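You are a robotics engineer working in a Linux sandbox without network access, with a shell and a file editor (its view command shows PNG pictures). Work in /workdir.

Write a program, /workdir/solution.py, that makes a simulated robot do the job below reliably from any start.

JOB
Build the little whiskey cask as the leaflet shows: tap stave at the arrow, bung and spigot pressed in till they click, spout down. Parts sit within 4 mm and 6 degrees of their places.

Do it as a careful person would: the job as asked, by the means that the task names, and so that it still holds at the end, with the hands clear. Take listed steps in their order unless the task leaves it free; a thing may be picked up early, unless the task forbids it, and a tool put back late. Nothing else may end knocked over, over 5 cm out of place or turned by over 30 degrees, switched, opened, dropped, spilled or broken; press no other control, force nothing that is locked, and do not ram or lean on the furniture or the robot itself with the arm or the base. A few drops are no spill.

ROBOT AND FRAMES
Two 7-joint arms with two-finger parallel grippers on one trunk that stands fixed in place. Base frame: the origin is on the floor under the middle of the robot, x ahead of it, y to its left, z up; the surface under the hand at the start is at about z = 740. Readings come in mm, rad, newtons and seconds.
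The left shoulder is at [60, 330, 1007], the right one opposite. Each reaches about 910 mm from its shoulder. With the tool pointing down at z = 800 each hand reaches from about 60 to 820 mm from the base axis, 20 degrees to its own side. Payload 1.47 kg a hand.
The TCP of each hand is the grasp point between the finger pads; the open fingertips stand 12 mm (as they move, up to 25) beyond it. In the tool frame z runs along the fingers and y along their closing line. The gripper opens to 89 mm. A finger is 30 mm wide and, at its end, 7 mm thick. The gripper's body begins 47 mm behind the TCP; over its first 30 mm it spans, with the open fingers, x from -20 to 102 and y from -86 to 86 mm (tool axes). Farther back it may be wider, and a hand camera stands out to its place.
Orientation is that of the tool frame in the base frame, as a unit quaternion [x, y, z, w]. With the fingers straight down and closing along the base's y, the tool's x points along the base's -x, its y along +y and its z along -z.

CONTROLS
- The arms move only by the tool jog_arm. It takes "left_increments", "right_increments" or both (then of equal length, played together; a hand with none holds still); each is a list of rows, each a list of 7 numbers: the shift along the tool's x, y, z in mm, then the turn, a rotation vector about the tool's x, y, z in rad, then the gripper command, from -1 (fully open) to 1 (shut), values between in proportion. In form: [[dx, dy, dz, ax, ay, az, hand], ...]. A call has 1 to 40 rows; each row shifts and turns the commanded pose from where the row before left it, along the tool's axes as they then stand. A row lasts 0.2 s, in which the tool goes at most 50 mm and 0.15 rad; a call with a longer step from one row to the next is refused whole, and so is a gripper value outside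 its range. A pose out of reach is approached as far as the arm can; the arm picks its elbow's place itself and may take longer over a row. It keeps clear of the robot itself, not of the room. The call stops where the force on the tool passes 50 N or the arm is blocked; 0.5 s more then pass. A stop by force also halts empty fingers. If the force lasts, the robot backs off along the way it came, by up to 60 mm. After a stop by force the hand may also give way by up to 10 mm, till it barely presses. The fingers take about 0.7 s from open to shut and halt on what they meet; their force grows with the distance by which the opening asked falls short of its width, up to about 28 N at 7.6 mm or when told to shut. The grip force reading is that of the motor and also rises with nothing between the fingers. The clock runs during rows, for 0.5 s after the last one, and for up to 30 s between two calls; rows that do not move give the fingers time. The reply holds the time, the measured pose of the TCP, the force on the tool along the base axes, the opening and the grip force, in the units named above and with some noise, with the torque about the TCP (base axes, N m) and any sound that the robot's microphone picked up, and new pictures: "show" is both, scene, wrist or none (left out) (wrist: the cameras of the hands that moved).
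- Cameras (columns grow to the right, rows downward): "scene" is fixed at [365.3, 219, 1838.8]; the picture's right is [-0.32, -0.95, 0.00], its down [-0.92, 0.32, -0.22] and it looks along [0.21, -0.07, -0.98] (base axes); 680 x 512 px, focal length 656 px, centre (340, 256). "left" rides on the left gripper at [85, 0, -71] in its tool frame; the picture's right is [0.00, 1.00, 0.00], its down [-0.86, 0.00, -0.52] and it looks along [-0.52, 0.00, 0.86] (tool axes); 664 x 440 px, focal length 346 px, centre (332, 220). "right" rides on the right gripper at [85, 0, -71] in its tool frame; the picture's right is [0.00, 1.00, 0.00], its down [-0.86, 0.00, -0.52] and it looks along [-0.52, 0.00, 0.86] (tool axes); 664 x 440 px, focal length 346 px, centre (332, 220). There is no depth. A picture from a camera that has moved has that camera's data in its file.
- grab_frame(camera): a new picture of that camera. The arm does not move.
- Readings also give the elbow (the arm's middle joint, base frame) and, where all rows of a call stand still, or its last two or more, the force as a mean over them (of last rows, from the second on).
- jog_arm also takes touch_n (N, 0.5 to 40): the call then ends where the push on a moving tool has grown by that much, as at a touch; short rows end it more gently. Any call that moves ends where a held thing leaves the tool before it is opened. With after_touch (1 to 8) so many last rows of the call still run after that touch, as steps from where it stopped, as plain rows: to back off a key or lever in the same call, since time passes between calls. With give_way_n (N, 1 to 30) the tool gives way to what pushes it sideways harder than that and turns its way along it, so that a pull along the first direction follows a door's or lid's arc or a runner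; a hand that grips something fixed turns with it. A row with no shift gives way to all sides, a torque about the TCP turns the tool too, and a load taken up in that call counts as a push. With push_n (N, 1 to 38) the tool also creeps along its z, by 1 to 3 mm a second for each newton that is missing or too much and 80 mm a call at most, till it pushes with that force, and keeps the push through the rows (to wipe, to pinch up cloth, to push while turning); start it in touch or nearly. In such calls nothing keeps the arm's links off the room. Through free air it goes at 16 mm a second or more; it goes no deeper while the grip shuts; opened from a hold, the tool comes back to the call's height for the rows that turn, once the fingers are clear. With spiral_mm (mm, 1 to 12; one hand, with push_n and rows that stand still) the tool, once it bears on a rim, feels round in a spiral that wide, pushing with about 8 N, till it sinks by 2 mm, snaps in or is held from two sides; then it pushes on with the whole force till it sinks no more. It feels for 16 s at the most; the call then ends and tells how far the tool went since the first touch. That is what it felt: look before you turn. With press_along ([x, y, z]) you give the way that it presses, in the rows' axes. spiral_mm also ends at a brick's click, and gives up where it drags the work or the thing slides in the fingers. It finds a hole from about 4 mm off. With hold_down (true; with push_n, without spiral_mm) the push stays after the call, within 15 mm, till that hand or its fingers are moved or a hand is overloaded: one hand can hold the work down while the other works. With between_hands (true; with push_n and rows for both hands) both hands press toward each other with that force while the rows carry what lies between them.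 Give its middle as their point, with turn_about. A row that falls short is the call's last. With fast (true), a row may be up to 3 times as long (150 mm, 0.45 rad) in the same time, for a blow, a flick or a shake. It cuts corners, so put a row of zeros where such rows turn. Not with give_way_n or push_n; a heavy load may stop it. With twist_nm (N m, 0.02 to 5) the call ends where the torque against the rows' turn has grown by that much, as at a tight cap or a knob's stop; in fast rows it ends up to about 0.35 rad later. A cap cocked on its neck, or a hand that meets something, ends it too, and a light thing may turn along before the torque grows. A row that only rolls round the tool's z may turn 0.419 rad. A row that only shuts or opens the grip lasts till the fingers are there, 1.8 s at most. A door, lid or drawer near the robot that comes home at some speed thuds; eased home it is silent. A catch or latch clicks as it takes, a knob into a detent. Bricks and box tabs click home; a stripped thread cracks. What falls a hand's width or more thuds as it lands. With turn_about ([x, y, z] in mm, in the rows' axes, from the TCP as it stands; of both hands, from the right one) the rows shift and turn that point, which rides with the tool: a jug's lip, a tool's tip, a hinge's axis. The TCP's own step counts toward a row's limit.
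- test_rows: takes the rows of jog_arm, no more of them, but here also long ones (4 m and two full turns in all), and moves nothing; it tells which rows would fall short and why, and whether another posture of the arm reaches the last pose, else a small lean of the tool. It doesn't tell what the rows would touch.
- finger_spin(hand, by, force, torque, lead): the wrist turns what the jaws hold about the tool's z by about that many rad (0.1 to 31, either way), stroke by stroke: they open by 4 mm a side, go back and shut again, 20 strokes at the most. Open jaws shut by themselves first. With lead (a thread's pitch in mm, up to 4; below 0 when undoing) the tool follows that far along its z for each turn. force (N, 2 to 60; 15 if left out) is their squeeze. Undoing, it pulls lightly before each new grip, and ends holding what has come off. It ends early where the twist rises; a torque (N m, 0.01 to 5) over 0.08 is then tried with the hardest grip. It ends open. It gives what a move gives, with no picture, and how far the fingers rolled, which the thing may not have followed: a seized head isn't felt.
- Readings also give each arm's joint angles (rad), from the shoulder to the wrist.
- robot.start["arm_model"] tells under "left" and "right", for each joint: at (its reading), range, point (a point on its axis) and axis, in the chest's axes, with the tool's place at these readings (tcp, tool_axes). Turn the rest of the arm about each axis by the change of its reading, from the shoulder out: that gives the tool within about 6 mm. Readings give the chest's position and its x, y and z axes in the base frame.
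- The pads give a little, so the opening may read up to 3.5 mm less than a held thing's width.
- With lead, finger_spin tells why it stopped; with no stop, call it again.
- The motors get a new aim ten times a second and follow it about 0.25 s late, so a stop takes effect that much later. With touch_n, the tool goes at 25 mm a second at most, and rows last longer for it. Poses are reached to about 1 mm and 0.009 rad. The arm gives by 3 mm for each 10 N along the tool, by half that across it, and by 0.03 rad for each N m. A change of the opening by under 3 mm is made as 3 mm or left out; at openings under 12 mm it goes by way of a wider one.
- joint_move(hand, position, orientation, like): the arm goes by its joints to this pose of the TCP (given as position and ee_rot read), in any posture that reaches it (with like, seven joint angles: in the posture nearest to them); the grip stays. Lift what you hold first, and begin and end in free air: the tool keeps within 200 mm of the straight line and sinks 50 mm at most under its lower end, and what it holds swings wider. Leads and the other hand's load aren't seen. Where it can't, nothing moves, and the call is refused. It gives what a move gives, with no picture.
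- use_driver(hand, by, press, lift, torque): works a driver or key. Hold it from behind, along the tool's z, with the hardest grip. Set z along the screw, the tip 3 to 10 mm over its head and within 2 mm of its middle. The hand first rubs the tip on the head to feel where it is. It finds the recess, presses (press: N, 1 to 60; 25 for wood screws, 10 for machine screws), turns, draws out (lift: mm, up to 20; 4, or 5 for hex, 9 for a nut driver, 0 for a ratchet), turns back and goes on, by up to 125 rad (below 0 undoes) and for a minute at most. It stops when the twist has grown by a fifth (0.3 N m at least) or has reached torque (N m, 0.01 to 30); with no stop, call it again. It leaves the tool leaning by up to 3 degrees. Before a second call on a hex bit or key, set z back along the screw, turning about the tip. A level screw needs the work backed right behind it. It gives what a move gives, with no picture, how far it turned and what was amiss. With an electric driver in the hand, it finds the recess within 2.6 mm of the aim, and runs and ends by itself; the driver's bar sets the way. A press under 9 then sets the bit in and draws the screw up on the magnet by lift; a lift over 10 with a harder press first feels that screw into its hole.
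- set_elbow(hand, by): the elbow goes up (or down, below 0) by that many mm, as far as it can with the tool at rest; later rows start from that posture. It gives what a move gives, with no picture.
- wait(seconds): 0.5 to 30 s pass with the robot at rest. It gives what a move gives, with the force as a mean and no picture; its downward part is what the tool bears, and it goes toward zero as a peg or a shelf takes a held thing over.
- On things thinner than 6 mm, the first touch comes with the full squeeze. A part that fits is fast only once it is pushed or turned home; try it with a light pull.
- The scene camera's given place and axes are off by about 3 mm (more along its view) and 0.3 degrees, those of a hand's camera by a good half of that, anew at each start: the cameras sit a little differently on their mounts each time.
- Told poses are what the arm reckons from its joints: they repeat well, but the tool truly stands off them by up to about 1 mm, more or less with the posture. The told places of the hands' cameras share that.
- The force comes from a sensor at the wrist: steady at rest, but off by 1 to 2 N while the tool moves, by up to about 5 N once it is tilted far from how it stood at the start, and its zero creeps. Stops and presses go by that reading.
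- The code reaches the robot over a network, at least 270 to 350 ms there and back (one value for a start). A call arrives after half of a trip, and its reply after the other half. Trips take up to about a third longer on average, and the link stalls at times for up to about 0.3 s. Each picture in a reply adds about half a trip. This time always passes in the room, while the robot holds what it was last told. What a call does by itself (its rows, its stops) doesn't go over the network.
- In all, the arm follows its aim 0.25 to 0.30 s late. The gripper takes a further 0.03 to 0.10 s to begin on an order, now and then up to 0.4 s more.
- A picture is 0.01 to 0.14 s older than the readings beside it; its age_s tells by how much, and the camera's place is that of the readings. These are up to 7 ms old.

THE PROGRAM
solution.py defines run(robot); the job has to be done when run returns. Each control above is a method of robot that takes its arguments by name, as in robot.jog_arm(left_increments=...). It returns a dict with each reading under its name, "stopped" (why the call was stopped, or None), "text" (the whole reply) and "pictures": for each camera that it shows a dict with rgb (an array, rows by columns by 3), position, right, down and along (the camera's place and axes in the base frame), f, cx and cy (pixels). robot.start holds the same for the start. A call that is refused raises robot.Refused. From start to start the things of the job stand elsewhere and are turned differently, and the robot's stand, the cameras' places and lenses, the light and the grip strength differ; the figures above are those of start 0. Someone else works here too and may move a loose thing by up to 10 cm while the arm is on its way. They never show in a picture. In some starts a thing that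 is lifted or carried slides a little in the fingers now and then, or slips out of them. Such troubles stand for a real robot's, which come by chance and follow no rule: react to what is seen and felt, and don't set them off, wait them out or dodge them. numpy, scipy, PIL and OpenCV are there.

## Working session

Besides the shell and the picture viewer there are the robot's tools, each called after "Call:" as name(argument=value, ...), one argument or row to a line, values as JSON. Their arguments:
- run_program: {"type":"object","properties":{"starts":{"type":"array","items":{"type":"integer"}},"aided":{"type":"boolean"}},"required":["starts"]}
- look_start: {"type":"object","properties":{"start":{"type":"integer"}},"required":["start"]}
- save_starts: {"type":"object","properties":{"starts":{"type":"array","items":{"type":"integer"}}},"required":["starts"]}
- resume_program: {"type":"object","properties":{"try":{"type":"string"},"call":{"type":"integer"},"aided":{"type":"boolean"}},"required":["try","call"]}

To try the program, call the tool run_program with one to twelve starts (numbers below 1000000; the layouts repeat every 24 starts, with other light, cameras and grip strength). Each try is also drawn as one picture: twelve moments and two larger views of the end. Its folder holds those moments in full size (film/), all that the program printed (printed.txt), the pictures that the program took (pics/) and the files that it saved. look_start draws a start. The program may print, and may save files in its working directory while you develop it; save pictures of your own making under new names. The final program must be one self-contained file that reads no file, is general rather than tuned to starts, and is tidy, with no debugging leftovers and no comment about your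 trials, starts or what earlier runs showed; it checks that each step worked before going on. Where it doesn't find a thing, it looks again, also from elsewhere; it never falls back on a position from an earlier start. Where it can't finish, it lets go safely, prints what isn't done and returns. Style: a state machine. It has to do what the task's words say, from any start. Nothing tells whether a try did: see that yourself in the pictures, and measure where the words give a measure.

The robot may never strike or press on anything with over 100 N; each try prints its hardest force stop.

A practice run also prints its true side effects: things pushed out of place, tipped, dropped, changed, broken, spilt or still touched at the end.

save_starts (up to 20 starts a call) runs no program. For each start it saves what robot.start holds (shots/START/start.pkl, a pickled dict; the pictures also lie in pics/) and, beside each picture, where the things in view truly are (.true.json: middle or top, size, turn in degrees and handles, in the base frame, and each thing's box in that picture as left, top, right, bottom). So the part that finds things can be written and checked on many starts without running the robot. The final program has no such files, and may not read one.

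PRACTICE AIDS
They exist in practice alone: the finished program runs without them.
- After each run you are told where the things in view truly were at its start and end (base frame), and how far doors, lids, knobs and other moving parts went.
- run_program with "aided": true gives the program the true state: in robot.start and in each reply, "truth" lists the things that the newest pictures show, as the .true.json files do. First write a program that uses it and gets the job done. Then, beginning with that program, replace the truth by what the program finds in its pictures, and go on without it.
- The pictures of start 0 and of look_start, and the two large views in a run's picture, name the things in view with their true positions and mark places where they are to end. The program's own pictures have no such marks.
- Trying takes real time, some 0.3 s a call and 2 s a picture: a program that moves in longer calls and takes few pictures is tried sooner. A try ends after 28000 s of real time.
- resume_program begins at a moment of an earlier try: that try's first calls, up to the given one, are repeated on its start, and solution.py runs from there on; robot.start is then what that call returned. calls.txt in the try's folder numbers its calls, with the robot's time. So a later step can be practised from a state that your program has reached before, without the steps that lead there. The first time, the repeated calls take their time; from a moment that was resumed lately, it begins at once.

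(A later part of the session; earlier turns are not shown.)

```bash
cd /workdir; cat src/80_job.py
```

```text
# ---------------------------------------------------------------- the job

SURVEY_SHIFTS = [(0, 0), (-45, 40), (35, -45), (-40, -45), (30, 50)]


class Job(Planner):
    """The state machine: each state is a method that gives the name of the next."""

    def __init__(self, robot):
        super().__init__(robot)
        self.hand, self.thing, self.plan, self.action = self.left, None, None, None
        self.surveys, self.calibrated = 0, False
        self.moves = self.troubles = 0  # since the last part went in
        self.home = set()  # the steps whose parts are pressed in

    def step(self, state):
        try:
            return getattr(self, state)()
        except Trouble as trouble:
            print(f"{state}: {trouble}")
            self.troubles += 1
            return "recover" if self.troubles < 9 else "give_up"

    def onward(self):
        if any(step in self.built and step not in self.home for step in (BUNG_STEP, SPIGOT_STEP)):
            return "press_home"
        return "inspect" if self.due is None else "choose"

    def build_in(self, step, thing):
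        self.built[step] = thing
        self.moves = self.troubles = 0
        return self.onward()

    # ------------------------------------------------------------ finding and taking

    def survey(self):
        """Looks over the whole bench, each time from other places."""
        shift = SURVEY_SHIFTS[self.surveys % len(SURVEY_SHIFTS)]
        self.surveys += 1
        views = {arm: self.sweep(arm, shift) for arm in (self.right, self.left)}
        both = views[self.left] + views[self.right]
        self.forget_moved(both)
        self.find_fixed(both)
        if "stand" not in self.fixed or "leaflet" not in self.fixed:
            raise Trouble("the stand or the leaflet isn't in sight")
        self.find_loose(both)
        self.set_bounds()
        if not self.calibrated:
            self.move_stand(self.set_up_camera(self.left, views[self.left]))
            self.set_up_camera(self.right, views[self.right])
            self.calibrated = True
            for thing in self.things:
                if thing is not self.fixed["stand"]:
                    self.refit(thing, views[self.left if thing.middle[1] > 0 else self.right], 0.2)
        for thing, step in itertools.product(list(self.loose), range(len(STEPS))):
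            if STEPS[step] == thing.kind.name and step not in self.built and (self.misplaced(step, thing) < (4, 0.1)).all():
                self.loose.remove(thing)
                self.built[step] = thing
        return self.onward()

    def choose(self):
        self.moves += 1
        if self.moves > 20:
            return "give_up"
        move = self.next_move()
        if move is None:
            raise Trouble(f"no {STEPS[self.due]} can be taken")
        self.hand, self.thing, self.plan, self.action = move
        return "approach"

    def approach(self):
        """Looks at the thing from the side and from over it, and plans anew on what shows."""
        arm, thing = self.hand, self.thing
        if arm.crowded([self.action.posture]):
            self.park(arm.other)
        views = [v for v in [self.side_view(arm, thing, [(self.action.above @ CAMERA)[:3, 3]])] if v]
        for look in range(3):
            self.go(arm, self.action.posture, [self.action.poses[0], self.action.poses[-1]])
            views.append(arm.snap())
            if not self.refit(thing, views):
                self.loose.remove(thing)
                raise Trouble(f"the {thing.kind.name} isn't where it was")
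            for other in [*self.loose, *self.fixed.values()] * (look == 0):
                if other not in (thing, self.fixed["stand"]) and norm(other.middle - thing.middle) < 190 and not self.recheck(other, views):
                    raise Trouble(f"the {other.kind.name} isn't where it was")
            self.action = self.plan()
            if self.action is None:
                return "choose"
            if np.dot(apart(arm.tool, self.action.above), (1, 100)) < 25:
                break
        else:
            self.go(arm, self.action.posture, [self.action.poses[0], self.action.poses[-1]])
        return "take" if isinstance(self.action, Grasp) else "slide"

    def take(self):
        arm, thing, grasp = self.hand, self.thing, self.action
        tool, free, lifted = grasp.poses
        arm.failures.append(tool)
        arm.opening = grasp.opening
        arm.move(grasp.above, stride=10)
        arm.grip(grasp.opening)
        arm.move(backed(tool, 36), stride=20, exact=True)
        if arm.feel(tool, stride=5) > 2.5:
            raise Trouble(f"the fingers met something on the way to the {thing.kind.name}")
        arm.grip(0)
        if not -4.5 < arm.width - grasp.width < 2.5:
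            arm.grip(grasp.opening)
            raise Trouble(f"the {thing.kind.name} isn't between the fingers as it should be")
        self.loose.remove(thing)
        arm.held, arm.held_width = Thing(thing.kind, inv(squared(thing.kind, grasp.pose))), grasp.width
        arm.trail = [lifted]
        stopped = arm.jog(line(arm.aim, free, 7) + line(free, lifted, 25))
        if stopped:
            arm.held = None
            arm.grip(grasp.opening)
            arm.trail = [backed(arm.tool, 60)]
            raise Trouble(f"the {thing.kind.name} doesn't lift: {stopped}")
        arm.failures.pop()
        self.check_load(arm, [arm.snap()])
        return "set_" + thing.kind.family if grasp.final else "set_down"

    def slide(self):
        """Presses two fingertips on the thing and draws it along."""
        arm, thing, slide = self.hand, self.thing, self.action
        arm.opening = SPAN - 7
        arm.move(slide.above, stride=10)
        arm.grip(SPAN - 7)
        arm.move(shifted(slide.poses[0], 9 * Z), stride=15, exact=True)
        arm.failures.append(slide.poses[0])
        if not 0.5 < arm.feel(shifted(slide.poses[0], -7 * Z), touch=3, stride=1.5) < 13:
            raise Trouble(f"the fingertips don't meet the {thing.kind.name} as they should")
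        first = arm.aim
        arm.press(-Z, 5, [t @ inv(slide.poses[0]) @ first for t in slide.poses[1:]])
        thing.pose = shifted(arm.tool @ inv(first) @ thing.pose, 0)
        arm.trail = [shifted(backed(arm.tool, 45), 35 * Z), shifted(arm.tool, 12 * Z)]
        arm.retreat()
        views = [arm.snap()]
        views += [v for v in [self.side_view(arm, thing, [views[0].eye])] if v]
        if not self.refit(thing, views):
            self.loose.remove(thing)
            raise Trouble(f"the {thing.kind.name} didn't slide as it should")
        return "choose"

    # ------------------------------------------------------------ setting parts in

    def both_views(self):
        return [self.hand.other.snap(), self.hand.snap()]

    def carry(self, ways):
        """Brings the load to the start of the best of the ways, under the other hand's eye; gives that way's poses."""
        arm, tool = self.hand, inv(self.hand.held.pose)
        if arm.other.post is not None:
            self.watch(arm.other)
        stand = self.stand
        _, q, poses = self.best_way(arm, self.room(arm, alone=True), tool, arm.held_width, ways(tool))
        if q is None:
            raise Trouble(f"there is no way on with the {arm.held.kind.name} as it is held")
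        self.go(arm, q, [t @ tool for t in poses[1:]])
        if arm.other.post is None:
            self.watch(arm.other)
        if self.stand is not stand:
            raise Trouble("the stand has moved")
        return poses

    def sighted(self, shape, t, views, shown, slack=(2, 2, 1, 1e-3, 1e-3, 0.01)):
        """The motion that takes a shape from its pose to where the views show it, if they do."""
        seen, share, total = fit(shape, t, views, slack, screens=self.screens(*shown))
        return seen @ inv(t) if share > 0.3 and total > 15 else SAME

    def hold_at(self, t, stride=20.0):
        self.hand.move(t @ inv(self.hand.held.pose), stride, exact=True)

    def feel_to(self, t, touch=5.0, stride=3.0):
        return self.hand.feel(t @ inv(self.hand.held.pose), touch, stride)

    def let_go(self, play, back=50):
        """Opens the fingers by play and draws the hand back; gives the thing as it was left."""
        arm, thing = self.hand, self.hand.load
        arm.held = None
        arm.grip(arm.held_width + play)
        arm.trail = [backed(arm.aim, back)]
        arm.retreat()
        return thing

    def set_down(self):
        """Sets the load on the bench, to be taken anew."""
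        arm = self.hand
        goal = self.carry(lambda tool: self.ways_down(arm, arm.load))[-1]
        for height in (8, 3):
            self.check_load(arm, self.both_views())
            self.hold_at(shifted(goal, height * Z))
        self.feel_to(shifted(goal, -0.8 * Z), touch=3, stride=1)
        thing = self.let_go(20 if arm.held.kind.size > 100 else 10)
        thing.laid = thing.tilt > 1
        self.loose.append(thing)
        if not self.refit(thing, self.both_views()):
            self.loose.remove(thing)
            raise Trouble(f"the {thing.kind.name} didn't stay as it was set down")
        return "choose"

    def set_stave(self):
        """Down beside its neighbours, in toward the middle just over the rim, and down into the groove."""
        arm, step = self.hand, self.due
        start, low, slot = self.carry(functools.partial(self.ways_in, step))
        self.check_load(arm, self.both_views())
        self.hold_at(start)
        if self.feel_to(low, stride=5) > 3:
            raise Trouble("the stave met something on its way down")
        views = self.both_views()
        self.check_load(arm, views)
        slot = self.sighted(STAND, self.stand, views[1:], [self.fixed["stand"]]) @ slot
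        self.hold_at(slot @ pose((0, 5, 21)), stride=3)
        self.feel_to(slot @ pose((0, 0.5, 20.5)), touch=6, stride=1.5)
        if self.feel_to(slot @ pose(-1.2 * Z), touch=6, stride=2) > 4:
            raise Trouble("the stave doesn't go into the groove")
        return self.confirm(step, self.let_go(10))

    def confirm(self, step, thing, limits=(3.5, 0.09)):
        """Checks by eye that the part sits in its place."""
        self.built[step] = thing
        if not self.refit(thing, self.both_views(), 0.3) or (self.misplaced(step, thing) > limits).any():
            del self.built[step]
            raise Trouble(f"the {thing.kind.name} isn't in its place")
        return self.build_in(step, thing)

    def centre_over(self, end, height, shape, t, shown):
        """Brings the load to a height over its end pose, going by how both cameras see it and its target."""
        for _ in range(2):
            views = self.both_views()
            self.check_load(self.hand, views)
            goal = self.sighted(shape, t, views, shown) @ end
            self.hold_at(shifted(goal, height * Z), stride=10)
        return goal

    def set_hoop(self):
        """Level and centred over the staves; from there it slides down to its ledge."""
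        step, staves = self.due, [self.built[k] for k in range(8)]
        end = self.carry(functools.partial(self.ways_in, step))[-1]
        end = self.centre_over(end, 7, CASK, self.stand, staves)
        if self.feel_to(end, touch=3, stride=1.5) > 3:
            raise Trouble("the hoop doesn't go over the staves")
        hoop = self.let_go(16)
        hoop.pose = self.place(step)
        return self.confirm(step, hoop)

    def set_head(self):
        staves = [self.built[k] for k in range(8)]
        end = self.carry(functools.partial(self.ways_in, HEAD_STEP))[-1]
        end = self.centre_over(end, 14, CASK, self.stand, staves)
        if self.feel_to(shifted(end, -1.5 * Z), touch=4, stride=2) > 4.5:
            raise Trouble("the head doesn't go into the cask")
        return self.confirm(HEAD_STEP, self.let_go(16))

    def set_bung(self):
        """Stands the bung in the head's hole; it is pressed home afterwards."""
        head = self.built[HEAD_STEP]
        end = self.carry(functools.partial(self.ways_in, BUNG_STEP))[-1]
        rise = (end - self.place(BUNG_STEP))[2, 3]
        end = pose(apply(head.pose, (HEAD_TOP + rise) * Z), end[:3, :3])
        end = self.centre_over(end, 18 - rise, HEAD, head.pose, [head])
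        if self.feel_to(end, touch=4, stride=1.5) + rise > 9.5:
            raise Trouble("the bung doesn't go into its hole")
        return self.confirm(BUNG_STEP, self.let_go(12), (10, 0.2))

    def set_spigot(self):
        """Pushes the spigot into the tap stave's boss, while the other hand backs the cask."""
        arm, tap = self.hand, self.built[0]
        _, near, end = self.carry(functools.partial(self.ways_in, SPIGOT_STEP))
        for _ in range(2):
            views = self.both_views()
            self.check_load(arm, views)
            self.refit(tap, views, 0.3)
            end = pose(apply(tap.pose @ BOSS, np.zeros(3)), end[:3, :3])
            self.hold_at(end @ pose(-22 * X), stride=10)
        if self.feel_to(end, touch=4, stride=1.5) > 13:
            raise Trouble("the spigot doesn't go into its hole")
        return self.confirm(SPIGOT_STEP, self.let_go(10), (13, 0.2))

    def press_home(self):
        self.home |= set(self.built) & {BUNG_STEP, SPIGOT_STEP}
        return self.onward()

    def inspect(self):
        return "done"

    # ------------------------------------------------------------ when something goes wrong

    def recover(self):
        """Back into free air; then once more with what is held, or on with a new look at the bench."""
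        for arm in (self.left, self.right):
            arm.held = arm.held if arm.holds else None
            arm.retreat()
        if not self.hand.held:
            return "survey"
        if self.troubles < 3 and self.action.final:
            return "set_" + self.hand.held.kind.family
        return "set_down" if self.troubles % 2 else "unload"

    def unload(self):
        """Lowers the load on a free spot till it touches, however it is held, and lets go."""
        arm = self.hand
        room = self.room(arm, alone=True)
        for place, _, _ in sorted(self.free_spots(arm, arm.load), key=lambda spot: -min(spot[2], 90)):
            for spin in SPINS:
                tool = pose(np.r_[place, TABLE + arm.held.kind.size + 45], spin[:3, :3] @ frame(-Z, X))
                low = shifted(tool, -(arm.held.kind.size + 18) * Z)
                q, _ = arm.posture(room, tool, [low])
                if q is not None and room.body(low, WIDE) > 8:
                    self.go(arm, q, [low])
                    arm.feel(low, touch=3, stride=5)
                    self.let_go(20)
                    return "survey"
        raise Trouble(f"there is no place to put the {arm.held.kind.name}")

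    def give_up(self):
        for way_out_of_it in (self.recover, lambda: self.hand.held and self.unload(), lambda: self.park(self.hand)):
            try:
                way_out_of_it()
            except Trouble as trouble:
                print(trouble)
        left = [name for step, name in enumerate(STEPS) if step not in self.built or step >= BUNG_STEP and step not in self.home]
        print("Not done:", ", ".join(left) or "the last check")
        return "done"


def run(robot):
    job, state = Job(robot), "survey"
    while state != "done":
        state = job.step(state)
```

```bash
cd /workdir; cat src/40_arm.py src/50_move.py
```

```text
# ---------------------------------------------------------------- the arm's geometry

UPPER_ARM, FOREARM, WRIST = np.array([[52.5, 0, 293], [-77.5, 0, 342.5], [-76, 0, 246.8]])
LOWEST = np.array([-3.054, -2.024, -3.054, 0.4, -3.054, -1.658, -3.054])
HIGHEST = np.array([3.054, 2.059, 3.054, 3.159, 3.054, 3.106, 3.054])
HALF_TURN = about(2, np.pi)
CAMERA = pose((85, 0, -71), frame((-0.5175, 0, 0.8557), Y))
WIDE = 89.0


class Chain:
    """Forward and inverse kinematics of one arm, in the joint readings' own signs."""

    def __init__(self, side, reading):
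        self.signs = np.array([-1, 1, -1, 1, -1, 1, -1]) if side == "left" else np.ones(7)
        self.shoulder = np.array(reading["chest position"], float) + (60, 330 if side == "left" else -330, 0)

    def links(self, q):
        """The seven joints' frames and the places of elbow, wrist and TCP."""
        q = np.asarray(q) * self.signs
        frames = list(itertools.accumulate((about(2 - k % 2, q[..., k]) for k in range(7)), np.matmul))
        elbow = self.shoulder + frames[2] @ UPPER_ARM
        wrist = elbow + frames[3] @ FOREARM
        return frames, elbow, wrist, wrist + frames[5] @ WRIST

    def tool(self, q):
        frames, _, _, tcp = self.links(q)
        return pose(tcp, frames[6] @ HALF_TURN)

    def balls(self, q, hand=False):
        """Centres and radii of balls that cover the arm from the elbow to the back of the gripper, or with the hand."""
        frames, elbow, wrist, tcp = self.links(q)
        bend = elbow + frames[3] @ (FOREARM * (1, 0, 0.3))
        flange = tcp - 165 * frames[5][..., 2]
        knuckle = tcp - 255 * frames[5][..., 2]
        centres = [self.shoulder + (elbow - self.shoulder) * 0.7, elbow, (elbow + bend) / 2, knuckle, (knuckle + flange) / 2, flange]
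        centres += [bend + (wrist - bend) * k / 4 for k in range(5)] + [tcp - 60 * frames[5][..., 2]] * hand
        return np.stack(centres, axis=-2), np.array([75, 80, 75, 56, 50, 48, 68, 64, 68, 74, 72.0] + [118] * hand)

    def follow(self, q, t):
        """The posture that the least motion from q gives for a nearby tool pose, or None."""
        for _ in range(6):
            frames, elbow, wrist, tcp = self.links(q)
            miss = offset(pose(tcp, frames[6] @ HALF_TURN), t) * (1, 1, 1, 300, 300, 300)
            if norm(miss) < 0.5:
                return q if self.leeway(q) > 0.06 else None
            axes = np.array([f[:, 2 - k % 2] for k, f in enumerate(frames)]) * self.signs[:, None]
            slope = np.c_[np.cross(axes, tcp - np.array([self.shoulder] * 3 + [elbow, wrist, wrist, tcp])), 300 * axes]
            q = q + slope @ np.linalg.solve(slope.T @ slope + 25 * np.eye(6), miss)
        return None

    def leeway(self, q):
        return np.minimum(q - LOWEST, HIGHEST - q).min(-1)

    def slack(self, t):
        """By how much the arm could reach farther than to the tool poses."""
        way = t[..., :3, 3] - WRIST[2] * t[..., :3, 2] - self.shoulder
        along = np.sum(way * t[..., :3, 2], axis=-1)
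        aside = norm(way - along[..., None] * t[..., :3, 2])
        return norm(UPPER_ARM) + norm(FOREARM) - np.hypot(along, aside + WRIST[0])

    def postures(self, t):
        """The postures that put the tool at t, the handiest first, and how awkward each is."""
        roll = np.linspace(-2.95, 2.95, 150)
        hand = t[:3, :3] @ HALF_TURN @ about(2, -roll)
        reach = t[:3, 3] - self.shoulder - hand @ WRIST
        upper, fore = norm(UPPER_ARM), norm(FOREARM)
        cosine = (norm(reach) ** 2 - upper ** 2 - fore ** 2) / (2 * upper * fore)
        k = np.abs(cosine) < 1
        roll, hand, way, bend = roll[k], hand[k], unit(reach[k]), 0.3998 + np.arccos(cosine[k])
        local = unit(about(1, -bend) @ UPPER_ARM + FOREARM)
        pivot = hand[:, :, 1]
        side = way - pivot * np.sum(way * pivot, axis=1, keepdims=True)
        along = local[:, 2:] / (norm(side)[:, None] + 1e-9)
        found = []
        for branch in (1, -1):
            z = along * unit(side) + branch * np.sqrt(np.clip(1 - along ** 2, 0, 1)) * np.cross(pivot, unit(side))
            x = (way - local[:, 2:] * z) / local[:, :1]
            lower = np.stack([x, np.cross(z, x), z], axis=-1)
            top, end = lower @ about(1, -bend), lower.transpose(0, 2, 1) @ hand
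            for s in (1, -1):
                found.append(np.stack([np.arctan2(s * top[:, 1, 2], s * top[:, 0, 2]), s * np.arccos(np.clip(top[:, 2, 2], -1, 1)),
                                       np.arctan2(s * top[:, 2, 1], -s * top[:, 2, 0]), bend, np.arctan2(-end[:, 0, 1], end[:, 1, 1]),
                                       np.arctan2(-end[:, 2, 0], end[:, 2, 2]), roll], axis=1)[np.abs(along[:, 0]) < 1])
        q = np.concatenate(found) * self.signs
        q = q[(self.leeway(q) > 0.12) & (np.abs(q[:, 0]) < 2.0) & (np.abs(q[:, 2]) < 2.0)]
        cost = self.awkwardness(q)
        order = np.argsort(cost)
        return q[order], cost[order]

    def awkwardness(self, q):
        """Twisted arms, low elbows, joints near their ends and a nearly straight wrist all count."""
        elbow = self.links(q)[1]
        return (0.3 * q[..., 2] ** 2 + 0.3 * q[..., 4] ** 2 + np.clip(1200 - elbow[..., 2], 0, None) / 150
                + 8 * np.clip(0.4 - self.leeway(q), 0, None) + 3 * np.clip(0.45 - np.abs(q[..., 5]), 0, None)
                + 0.1 * np.abs(q[..., 6]))


def fingertip(width):
    """How far the fingertips stand beyond the TCP."""
    return np.sqrt(57 ** 2 - (width / 2 - 8.3) ** 2) - 32


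def both_sides(boxes):
    boxes = np.array(boxes, float)
    return np.concatenate([boxes, np.sort(boxes * np.array([1, -1, 1])[:, None], axis=2)]).transpose(0, 2, 1)


def finger_boxes(width, closed=None):
    """Low and high corners of boxes round the fingers, all the way from one opening to a smaller one."""
    closed = width if closed is None else closed
    inner, outer, tip, back = closed / 2, width / 2, fingertip(closed), fingertip(width)
    return both_sides([[(-15.6, 15.6), (inner, outer + 7), (back - 40, tip)],
                       [(-8, 8), (inner + 2, outer + 13), (back - 45, tip - 9)],
                       [(-12, 12), (inner + 1, outer + 18), (back - 57, tip - 37)]])


def body_boxes(width):
    """The same for the fingers' links, the gripper's body and the camera."""
    tip, span = fingertip(width), 51.5 + 0.39 * width
    links = both_sides([[(-16, 16), (width / 2, (span + width / 2 + 18) / 2), (-90, tip - 52)],
                        [(-16, 16), (width / 2, span), (-95, -27 - 0.33 * width)]])
    return np.concatenate([links, np.array([[(-26, 26), (-51, 51), (-95, -47)], [(-38, 38), (-51, 51), (-155, -85)],
                                            [(-57, -30), (-18, 18), (-119, -79)], [(68, 112), (-17, 17), (-102, -62)],
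                                            [(30, 85), (-10, 10), (-130, -80)]]).transpose(0, 2, 1)])


def box_quads(boxes):
    rings = np.array([block(*box.T) for box in boxes])
    ahead = np.roll(rings, -1, axis=2)
    sides = np.stack([rings[:, 0], ahead[:, 0], ahead[:, 1], rings[:, 1]], axis=2)
    return np.concatenate([sides.reshape(-1, 4, 3), rings[:, 1], rings[:, 0, ::-1]])


def box_distance(boxes, t, points, within):
    """The least distance, up to within, of points (3, n) from boxes in the frame t; below 0 inside."""
    local = t[:3, :3].T @ (points - t[:3, 3:])
    inside = (local > boxes[:, 0].min(0)[:, None] - within) & (local < boxes[:, 1].max(0)[:, None] + within)
    local = local[:, inside[0] & inside[1] & inside[2]]
    out = np.abs(local[:, None] - boxes.mean(1).T[..., None]) - (boxes[:, 1] - boxes[:, 0]).T[..., None] / 2
    most = np.maximum(np.maximum(out[0], out[1]), out[2])
    near = most < within
    return np.min(norm(np.maximum(out[:, near], 0).T) + np.minimum(most[near], 0), initial=within)


class Room:
    """Everything that a hand, its load and its arm have to keep clear of: the bench, things, points and balls."""

    def __init__(self, things, points, balls):
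        self.things, self.points, self.balls = things, points, balls
        self.tree = cKDTree(np.concatenate([points] + [thing.dots for thing in things]), balanced_tree=False)
        self.patches = {}

    def fine(self):
        return np.concatenate([self.points] + [thing.skin for thing in self.things]).T.copy()

    def patch(self, point, radius, fine=False):
        """The points (3, n) within the radius of a point, and some more."""
        centre, radius = np.round(point / 40) * 40, np.ceil(radius / 20) * 20 + 35
        key = (*centre, radius, fine)
        if key not in self.patches:
            if len(self.patches) > 300:
                self.patches.clear()
            self.patches[key] = (self.fine[:, np.square(self.fine - centre[:, None]).sum(0) < radius ** 2] if fine else
                                 self.tree.data[self.tree.query_ball_point(centre, radius)].T.copy())
        return self.patches[key]

    def distance(self, boxes, t, within, fine=False):
        middle, half = boxes.mean(1), (boxes[:, 1] - boxes[:, 0]) / 2
        centres, radii = self.balls
        out = np.maximum(0, np.abs(apply(inv(t), centres)[:, None] - middle) - half)
        least = min(within, (norm(out).min(1) - radii).min(), (apply(t, middle)[:, 2] - half @ np.abs(t[2, :3])).min() - TABLE)
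        low, high = boxes[:, 0].min(0), boxes[:, 1].max(0)
        points = self.patch(apply(t, (low + high) / 2), norm(high - low) / 2 + within, fine)
        return min(least, box_distance(boxes, t, points, max(least, 0.0)))

    def fingers(self, t, width, closed=None, within=6.0):
        return self.distance(finger_boxes(width, closed), t, within, fine=True)

    def body(self, t, width, within=25.0):
        return self.distance(body_boxes(width), t, within) - 2

    def arm(self, chain, q):
        centres, radii = chain.balls(q)
        least = np.minimum(self.tree.query(centres, distance_upper_bound=130)[0], centres[..., 2] - TABLE)
        least = np.minimum(least, (norm(centres[..., None, :] - self.balls[0]) - self.balls[1]).min(-1))
        return (least - radii).min(-1)

    def load(self, t, held, within=25.0):
        return self.distance(held.kind.box[None], t @ held.pose, within) if held else within

    def sight(self, eye, target):
        """Whether nothing stands in the line of sight, short of the target itself."""
        ray = target + unit(eye - target) * np.arange(35, norm(eye - target), 6)[:, None]
        return (self.tree.query(ray, distance_upper_bound=8)[0].min() > 7
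                and (norm(ray[:, None] - self.balls[0]) > self.balls[1]).all())

    def whole(self, chain, q, width, held):
        """The clearance of arm, hand and load in a posture, up to 23 mm."""
        t = chain.tool(q)
        return min(self.arm(chain, q), self.body(t, width), self.load(t, held), self.distance(finger_boxes(width), t, 25.0))

    def relief(self):
        """How high things stand over the bench, in cells of 2 mm."""
        heights = np.zeros((750, 750), np.float32)
        cells = np.clip(np.round((self.fine[:2] + [[0], [750]]) / 2).astype(int), 0, 749)
        np.maximum.at(heights, tuple(cells), self.fine[2] - TABLE)
        return cv2.morphologyEx(heights, cv2.MORPH_CLOSE, np.ones((5, 5), np.uint8))

    def buried(self, points):
        """How far the points lie under the tops of the things there."""
        cells = np.clip(np.round((points[..., :2] + (0, 750)) / 2).astype(int), 0, 749)
        return self.relief[cells[..., 0], cells[..., 1]] + TABLE - points[..., 2]


def line(a, b, stride=45.0, swing=0.14):
    """Poses in even steps on the straight way from a to b, without a."""
    step = offset(a, b)
    count = int(np.ceil(max(norm(step[:3]) / stride, norm(step[3:]) / swing, 1e-6)))
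    return [nudged(a, step * k / count) for k in range(1, count + 1)]


def backed(t, by):
    """The tool drawn back along its own axis."""
    return t @ pose(-by * Z)


# ---------------------------------------------------------------- moving an arm

class Trouble(Exception):
    """A step didn't work out; the job goes on by looking again."""


class Arm:
    """One arm: its readings, its camera, what it holds, and its moves."""

    def __init__(self, robot, side, reading):
        self.robot, self.side, self.reading = robot, side, reading
        self.chain = Chain(side, reading)
        self.camera = inv(self.tool) @ camera_pose(reading["pictures"][side])
        self.mount = np.eye(4)  # the camera's true pose in its told frame
        self.post = None  # the same, trued up on the stand, for as long as the arm stays still to watch
        self.aim, self.landings = self.tool, 2  # the commanded pose, and how many free moves bear it out
        self.trail = []  # the poses that lead back into free air
        self.opening = WIDE
        self.held = None  # a Thing with its pose in the tool's frame
        self.held_width = 0.0
        self.clicked = False
        self.failures = []  # tool poses at which taking hold went wrong
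        self.other = None

    @property
    def tool(self):
        return pose(self.reading[self.side + "_position"], Rotation.from_quat(self.reading[self.side + "_ee_rot"]).as_matrix())

    @property
    def q(self):
        return np.array(self.reading[self.side + "_joint angles"], float)

    @property
    def width(self):
        return float(np.clip(self.reading[self.side + "_width"], 0, WIDE))

    @property
    def force(self):
        return np.array(self.reading[self.side + "_force"], float)

    @property
    def holds(self):
        return self.held is not None and self.width > 0.45 * self.held_width - 1

    @property
    def load(self):
        """What it holds, in the base frame."""
        return Thing(self.held.kind, self.tool @ self.held.pose, self.held.score)

    def boxes(self):
        return np.concatenate([finger_boxes(self.width), body_boxes(self.width)])

    def shuns(self, t):
        """What it costs to try again much as before."""
        return 3.0 * sum(np.dot(apart(t, failed), (1, 60)) < 25 for failed in self.failures)

    def crowded(self, postures):
        """Whether the other arm is in the way of the postures."""
        (mine, radii), (theirs, more) = self.chain.balls(np.array(postures), True), self.other.chain.balls(self.other.q, True)
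        return (norm(mine[..., None, :] - theirs) - radii[:, None] - more).min() < 15

    def call(self, control, **arguments):
        try:
            reply = getattr(self.robot, control)(**arguments)
        except self.robot.Refused as refusal:
            raise Trouble(f"{control} was refused: {refusal}")
        self.reading.update({name: value for name, value in reply.items() if name != "pictures"})
        self.clicked |= "click" in reply["text"]
        self.post = None
        return reply

    def check_hold(self):
        if self.held is not None and not self.holds:
            raise Trouble(f"the {self.held.kind.name} slipped out of the {self.side} hand")

    def snap(self):
        """A new view from the hand's camera, with both hands and the other arm screened off."""
        picture = self.robot.grab_frame(camera=self.side)["pictures"][self.side]
        tool = camera_pose(picture) @ inv(self.camera)
        self.reading[self.side + "_position"] = tool[:3, 3]
        self.reading[self.side + "_ee_rot"] = Rotation.from_matrix(tool[:3, :3]).as_quat()
        centres, radii = self.other.chain.balls(self.other.q)
        cubes = centres[:, None] + 0.8 * radii[:, None, None] * np.array([[-1], [1]])
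        screens = [apply(self.tool, box_quads(self.boxes()[:11])), box_quads(cubes), apply(self.other.tool, box_quads(self.other.boxes()))]
        return View(picture, self.mount if self.post is None else self.post, screens)

    def jog(self, poses, **options):
        """Plays the poses as rows; gives the reason of a stop, or None."""
        grip = float(np.clip(1 - 2 * self.opening / WIDE, -1, 1))
        for first in range(0, len(poses), 40):
            some = poses[first:first + 40]
            steps = [inv(a) @ b for a, b in zip([self.aim] + some, some)]
            rows = [[*step[:3, 3].tolist(), *Rotation.from_matrix(step[:3, :3]).as_rotvec().tolist(), grip] for step in steps]
            stopped = self.call("jog_arm", **{self.side + "_increments": rows}, **options)["stopped"]
            # Each move lands a little off at random, so the commanded pose is reckoned and only eased toward the reading.
            self.landings = 0 if stopped or "push_n" in options else self.landings + 1
            self.aim = nudged(some[-1], offset(some[-1], self.tool) * max(0.3, 1 / (self.landings + 1)))
            self.check_hold()
            if stopped:
                return stopped
        return None

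    def move(self, goal, stride=40.0, exact=False):
        """Straight to the goal through free air."""
        self.trail.append(self.tool)
        stopped = self.jog(line(self.aim, goal, stride))
        for _ in range(2 * exact):
            if not stopped and 0.9 < np.dot(apart(self.tool, goal), (1, 100)) < 15:
                stopped = self.jog([goal])
        if stopped or np.dot(apart(self.tool, goal), (1, 100)) > 15:
            self.aim = self.tool
            raise Trouble(f"the {self.side} hand didn't get there: {stopped or 'out of reach'}")

    def feel(self, goal, touch=5.0, stride=3.0):
        """Slowly toward the goal till something pushes back; gives how much of the way is left."""
        start = self.tool
        self.trail.append(start)
        self.jog(line(self.aim, goal, stride, 0.03), touch_n=touch)
        return float((goal - self.tool)[:3, 3] @ unit((goal - start)[:3, 3]))

    def press(self, way, force, poses):
        """Plays the poses while pushing along a direction with so many newtons."""
        self.jog(poses, push_n=force, press_along=(way @ self.aim[:3, :3]).tolist())

    def grip(self, opening):
        self.opening = float(np.clip(opening, 0, WIDE))
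        self.jog([self.aim])

    def retreat(self):
        """Back the way it came, into free air."""
        way, self.trail = [self.aim] + self.trail[::-1], []
        self.jog([t for a, b in zip(way, way[1:]) for t in line(a, b, 12)])

    def glides(self, room, goal):
        """The posture in which a straight move to the goal ends, if that move is clear."""
        q, path = self.q, [self.q]
        for t in line(self.tool, goal, 20, 0.1):
            q = self.chain.follow(q, t)
            if q is None or np.abs(q - path[-1]).max() > 0.25:
                return None
            path.append(q)
        return q if self.clear(room, path) else None

    def clear(self, room, path):
        """Whether a row of postures keeps its distance, which may be small only near its ends."""
        width = max(self.width, self.opening)
        first, last = (room.whole(self.chain, q, width, self.held) for q in (path[0], path[-1]))
        return all(room.whole(self.chain, path[k], width, self.held) > min(18, first - 1 + 3 * k, last - 1 + 3 * (len(path) - 1 - k))
                   for k in sorted(range(len(path)), key=lambda k: (k % 4, abs(2 * k - len(path)))))

    def sweep(self, a, b):
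        """Postures on the joints' straight way from a to b."""
        count = int(np.abs(b - a) @ (700, 700, 450, 550, 300, 380, 130) / 45) + 3
        return np.linspace(a, b, count)

    def raised(self, q, by):
        t = self.chain.tool(q)
        inward = unit((self.chain.shoulder - t[:3, 3]) * (1, 1, 0)) * 0.4 * by * (q[3] < 1.3)
        for step in line(t, shifted(t, by * Z + inward), 25):
            q = self.chain.follow(q, step) if q is not None else None
        return q

    def route(self, room, goal):
        """Postures to pass through on a clear way to the goal posture."""
        start, random = self.q, np.random.default_rng(0)
        ends = [[q for q in (end, self.raised(end, 70), self.raised(end, 150)) if q is not None] for end in (start, goal)]
        middle = (ends[0][-1] + ends[1][-1]) / 2
        vias = [middle * (1, 1, 0.5, 1, 0.5, 1, 1) - (0, lift, 0, 0, 0, 0, 0) + random.normal(size=7) * spread
                for lift, spread in [(0.25, 0), (0.5, 0), (0.8, 0)] + [(0.4, 0.35)] * 30]
        vias = [q for q in vias if self.chain.leeway(q) > 0.2]
        known = {}

        def passable(a, b):
            key = a.tobytes() + b.tobytes()
            if key not in known:
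                known[key] = a is b or self.clear(room, self.sweep(a, b))
            return known[key]

        for via in [None] + vias:
            if via is not None and room.whole(self.chain, via, self.opening, self.held) < 20:
                continue
            for a, b in itertools.product(*ends):
                way = [start, a] + ([] if via is None else [via]) + [b, goal]
                if all(passable(*leg) for leg in zip(way, way[1:])):
                    return [q for before, q in zip(way, way[1:]) if q is not before]
        raise Trouble(f"no clear way for the {self.side} arm")

    def swing(self, goal):
        """By the joints to a posture, in halves where the tool would stray far from the straight line."""
        path = self.chain.links(np.linspace(self.q, goal, 13))[3]
        if norm(path - np.linspace(path[0], path[-1], 13)).max() > 150 or path[:, 2].min() < path[[0, -1], 2].min() - 35:
            self.swing((self.q + goal) / 2)
        t = self.chain.tool(goal)
        stopped = self.call("joint_move", hand=self.side, position=t[:3, 3].tolist(),
                            orientation=Rotation.from_matrix(t[:3, :3]).as_quat().tolist(), like=goal.tolist())["stopped"]
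        self.aim, self.landings = (self.tool, 0) if stopped else (nudged(t, offset(t, self.tool) / 2), 1)
        self.check_hold()
        if stopped:
            raise Trouble(f"the {self.side} arm was stopped: {stopped}")

    def travel(self, room, goal):
        """To a posture, or one much like it, clear of the room."""
        t, self.trail = self.chain.tool(goal), []
        glide = self.glides(room, t) if apart(self.tool, t)[1] < 1.2 else None
        if glide is not None and np.abs(glide - goal).max() < 0.45:
            self.move(t)
            self.trail = []
            if np.abs(self.q - goal).max() < 0.7:
                return
        for q in self.route(room, goal):
            self.swing(q)

    def posture(self, room, t, onward=(), near=0.15):
        """The handiest clear posture for a tool pose from which the onward poses can be reached, and its cost."""
        if self.chain.slack(np.array([t, *onward])).min() < 1:
            return None, np.inf
        postures, costs = self.chain.postures(t)
        if not len(postures):
            return None, np.inf
        costs = costs + near * np.abs(postures - self.q).max(1)
        k = np.argsort(costs)[:60]
        gaps = room.arm(self.chain, postures[k])
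        costs = costs[k] + np.clip(30 - gaps, 0, None) / 15 + 1e3 * (gaps < 8)
        for j in np.argsort(costs)[:9:4]:
            q = postures[k[j]] if costs[j] < 1e3 else None
            for a, b in zip([t, *onward], onward):
                for step in line(a, b, 30):
                    q = self.chain.follow(q, step) if q is not None else None
                if q is not None and room.arm(self.chain, q) < 8:
                    q = None
            if q is not None:
                return postures[k[j]], costs[j]
        return None, np.inf

    def viewpoint(self, room, hiders, target, eyes):
        """The handiest clear posture that has the camera look at the target from one of the eyes (place, cost)."""
        best, least = None, np.inf
        for eye, extra in sorted(eyes, key=lambda option: option[1]):
            if extra < least and hiders.sight(eye, target):
                for roll in np.arange(12) * np.pi / 6:
                    t = pose(eye, frame(target - eye, np.cross(Z, target - eye) + 1e-3 * Y) @ about(2, roll)) @ inv(CAMERA)
                    q, cost = self.posture(room, t, near=0.5)
                    if cost + extra < least and room.whole(self.chain, q, self.opening, self.held) > 15:
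                        best, least = q, cost + extra
        return best
```

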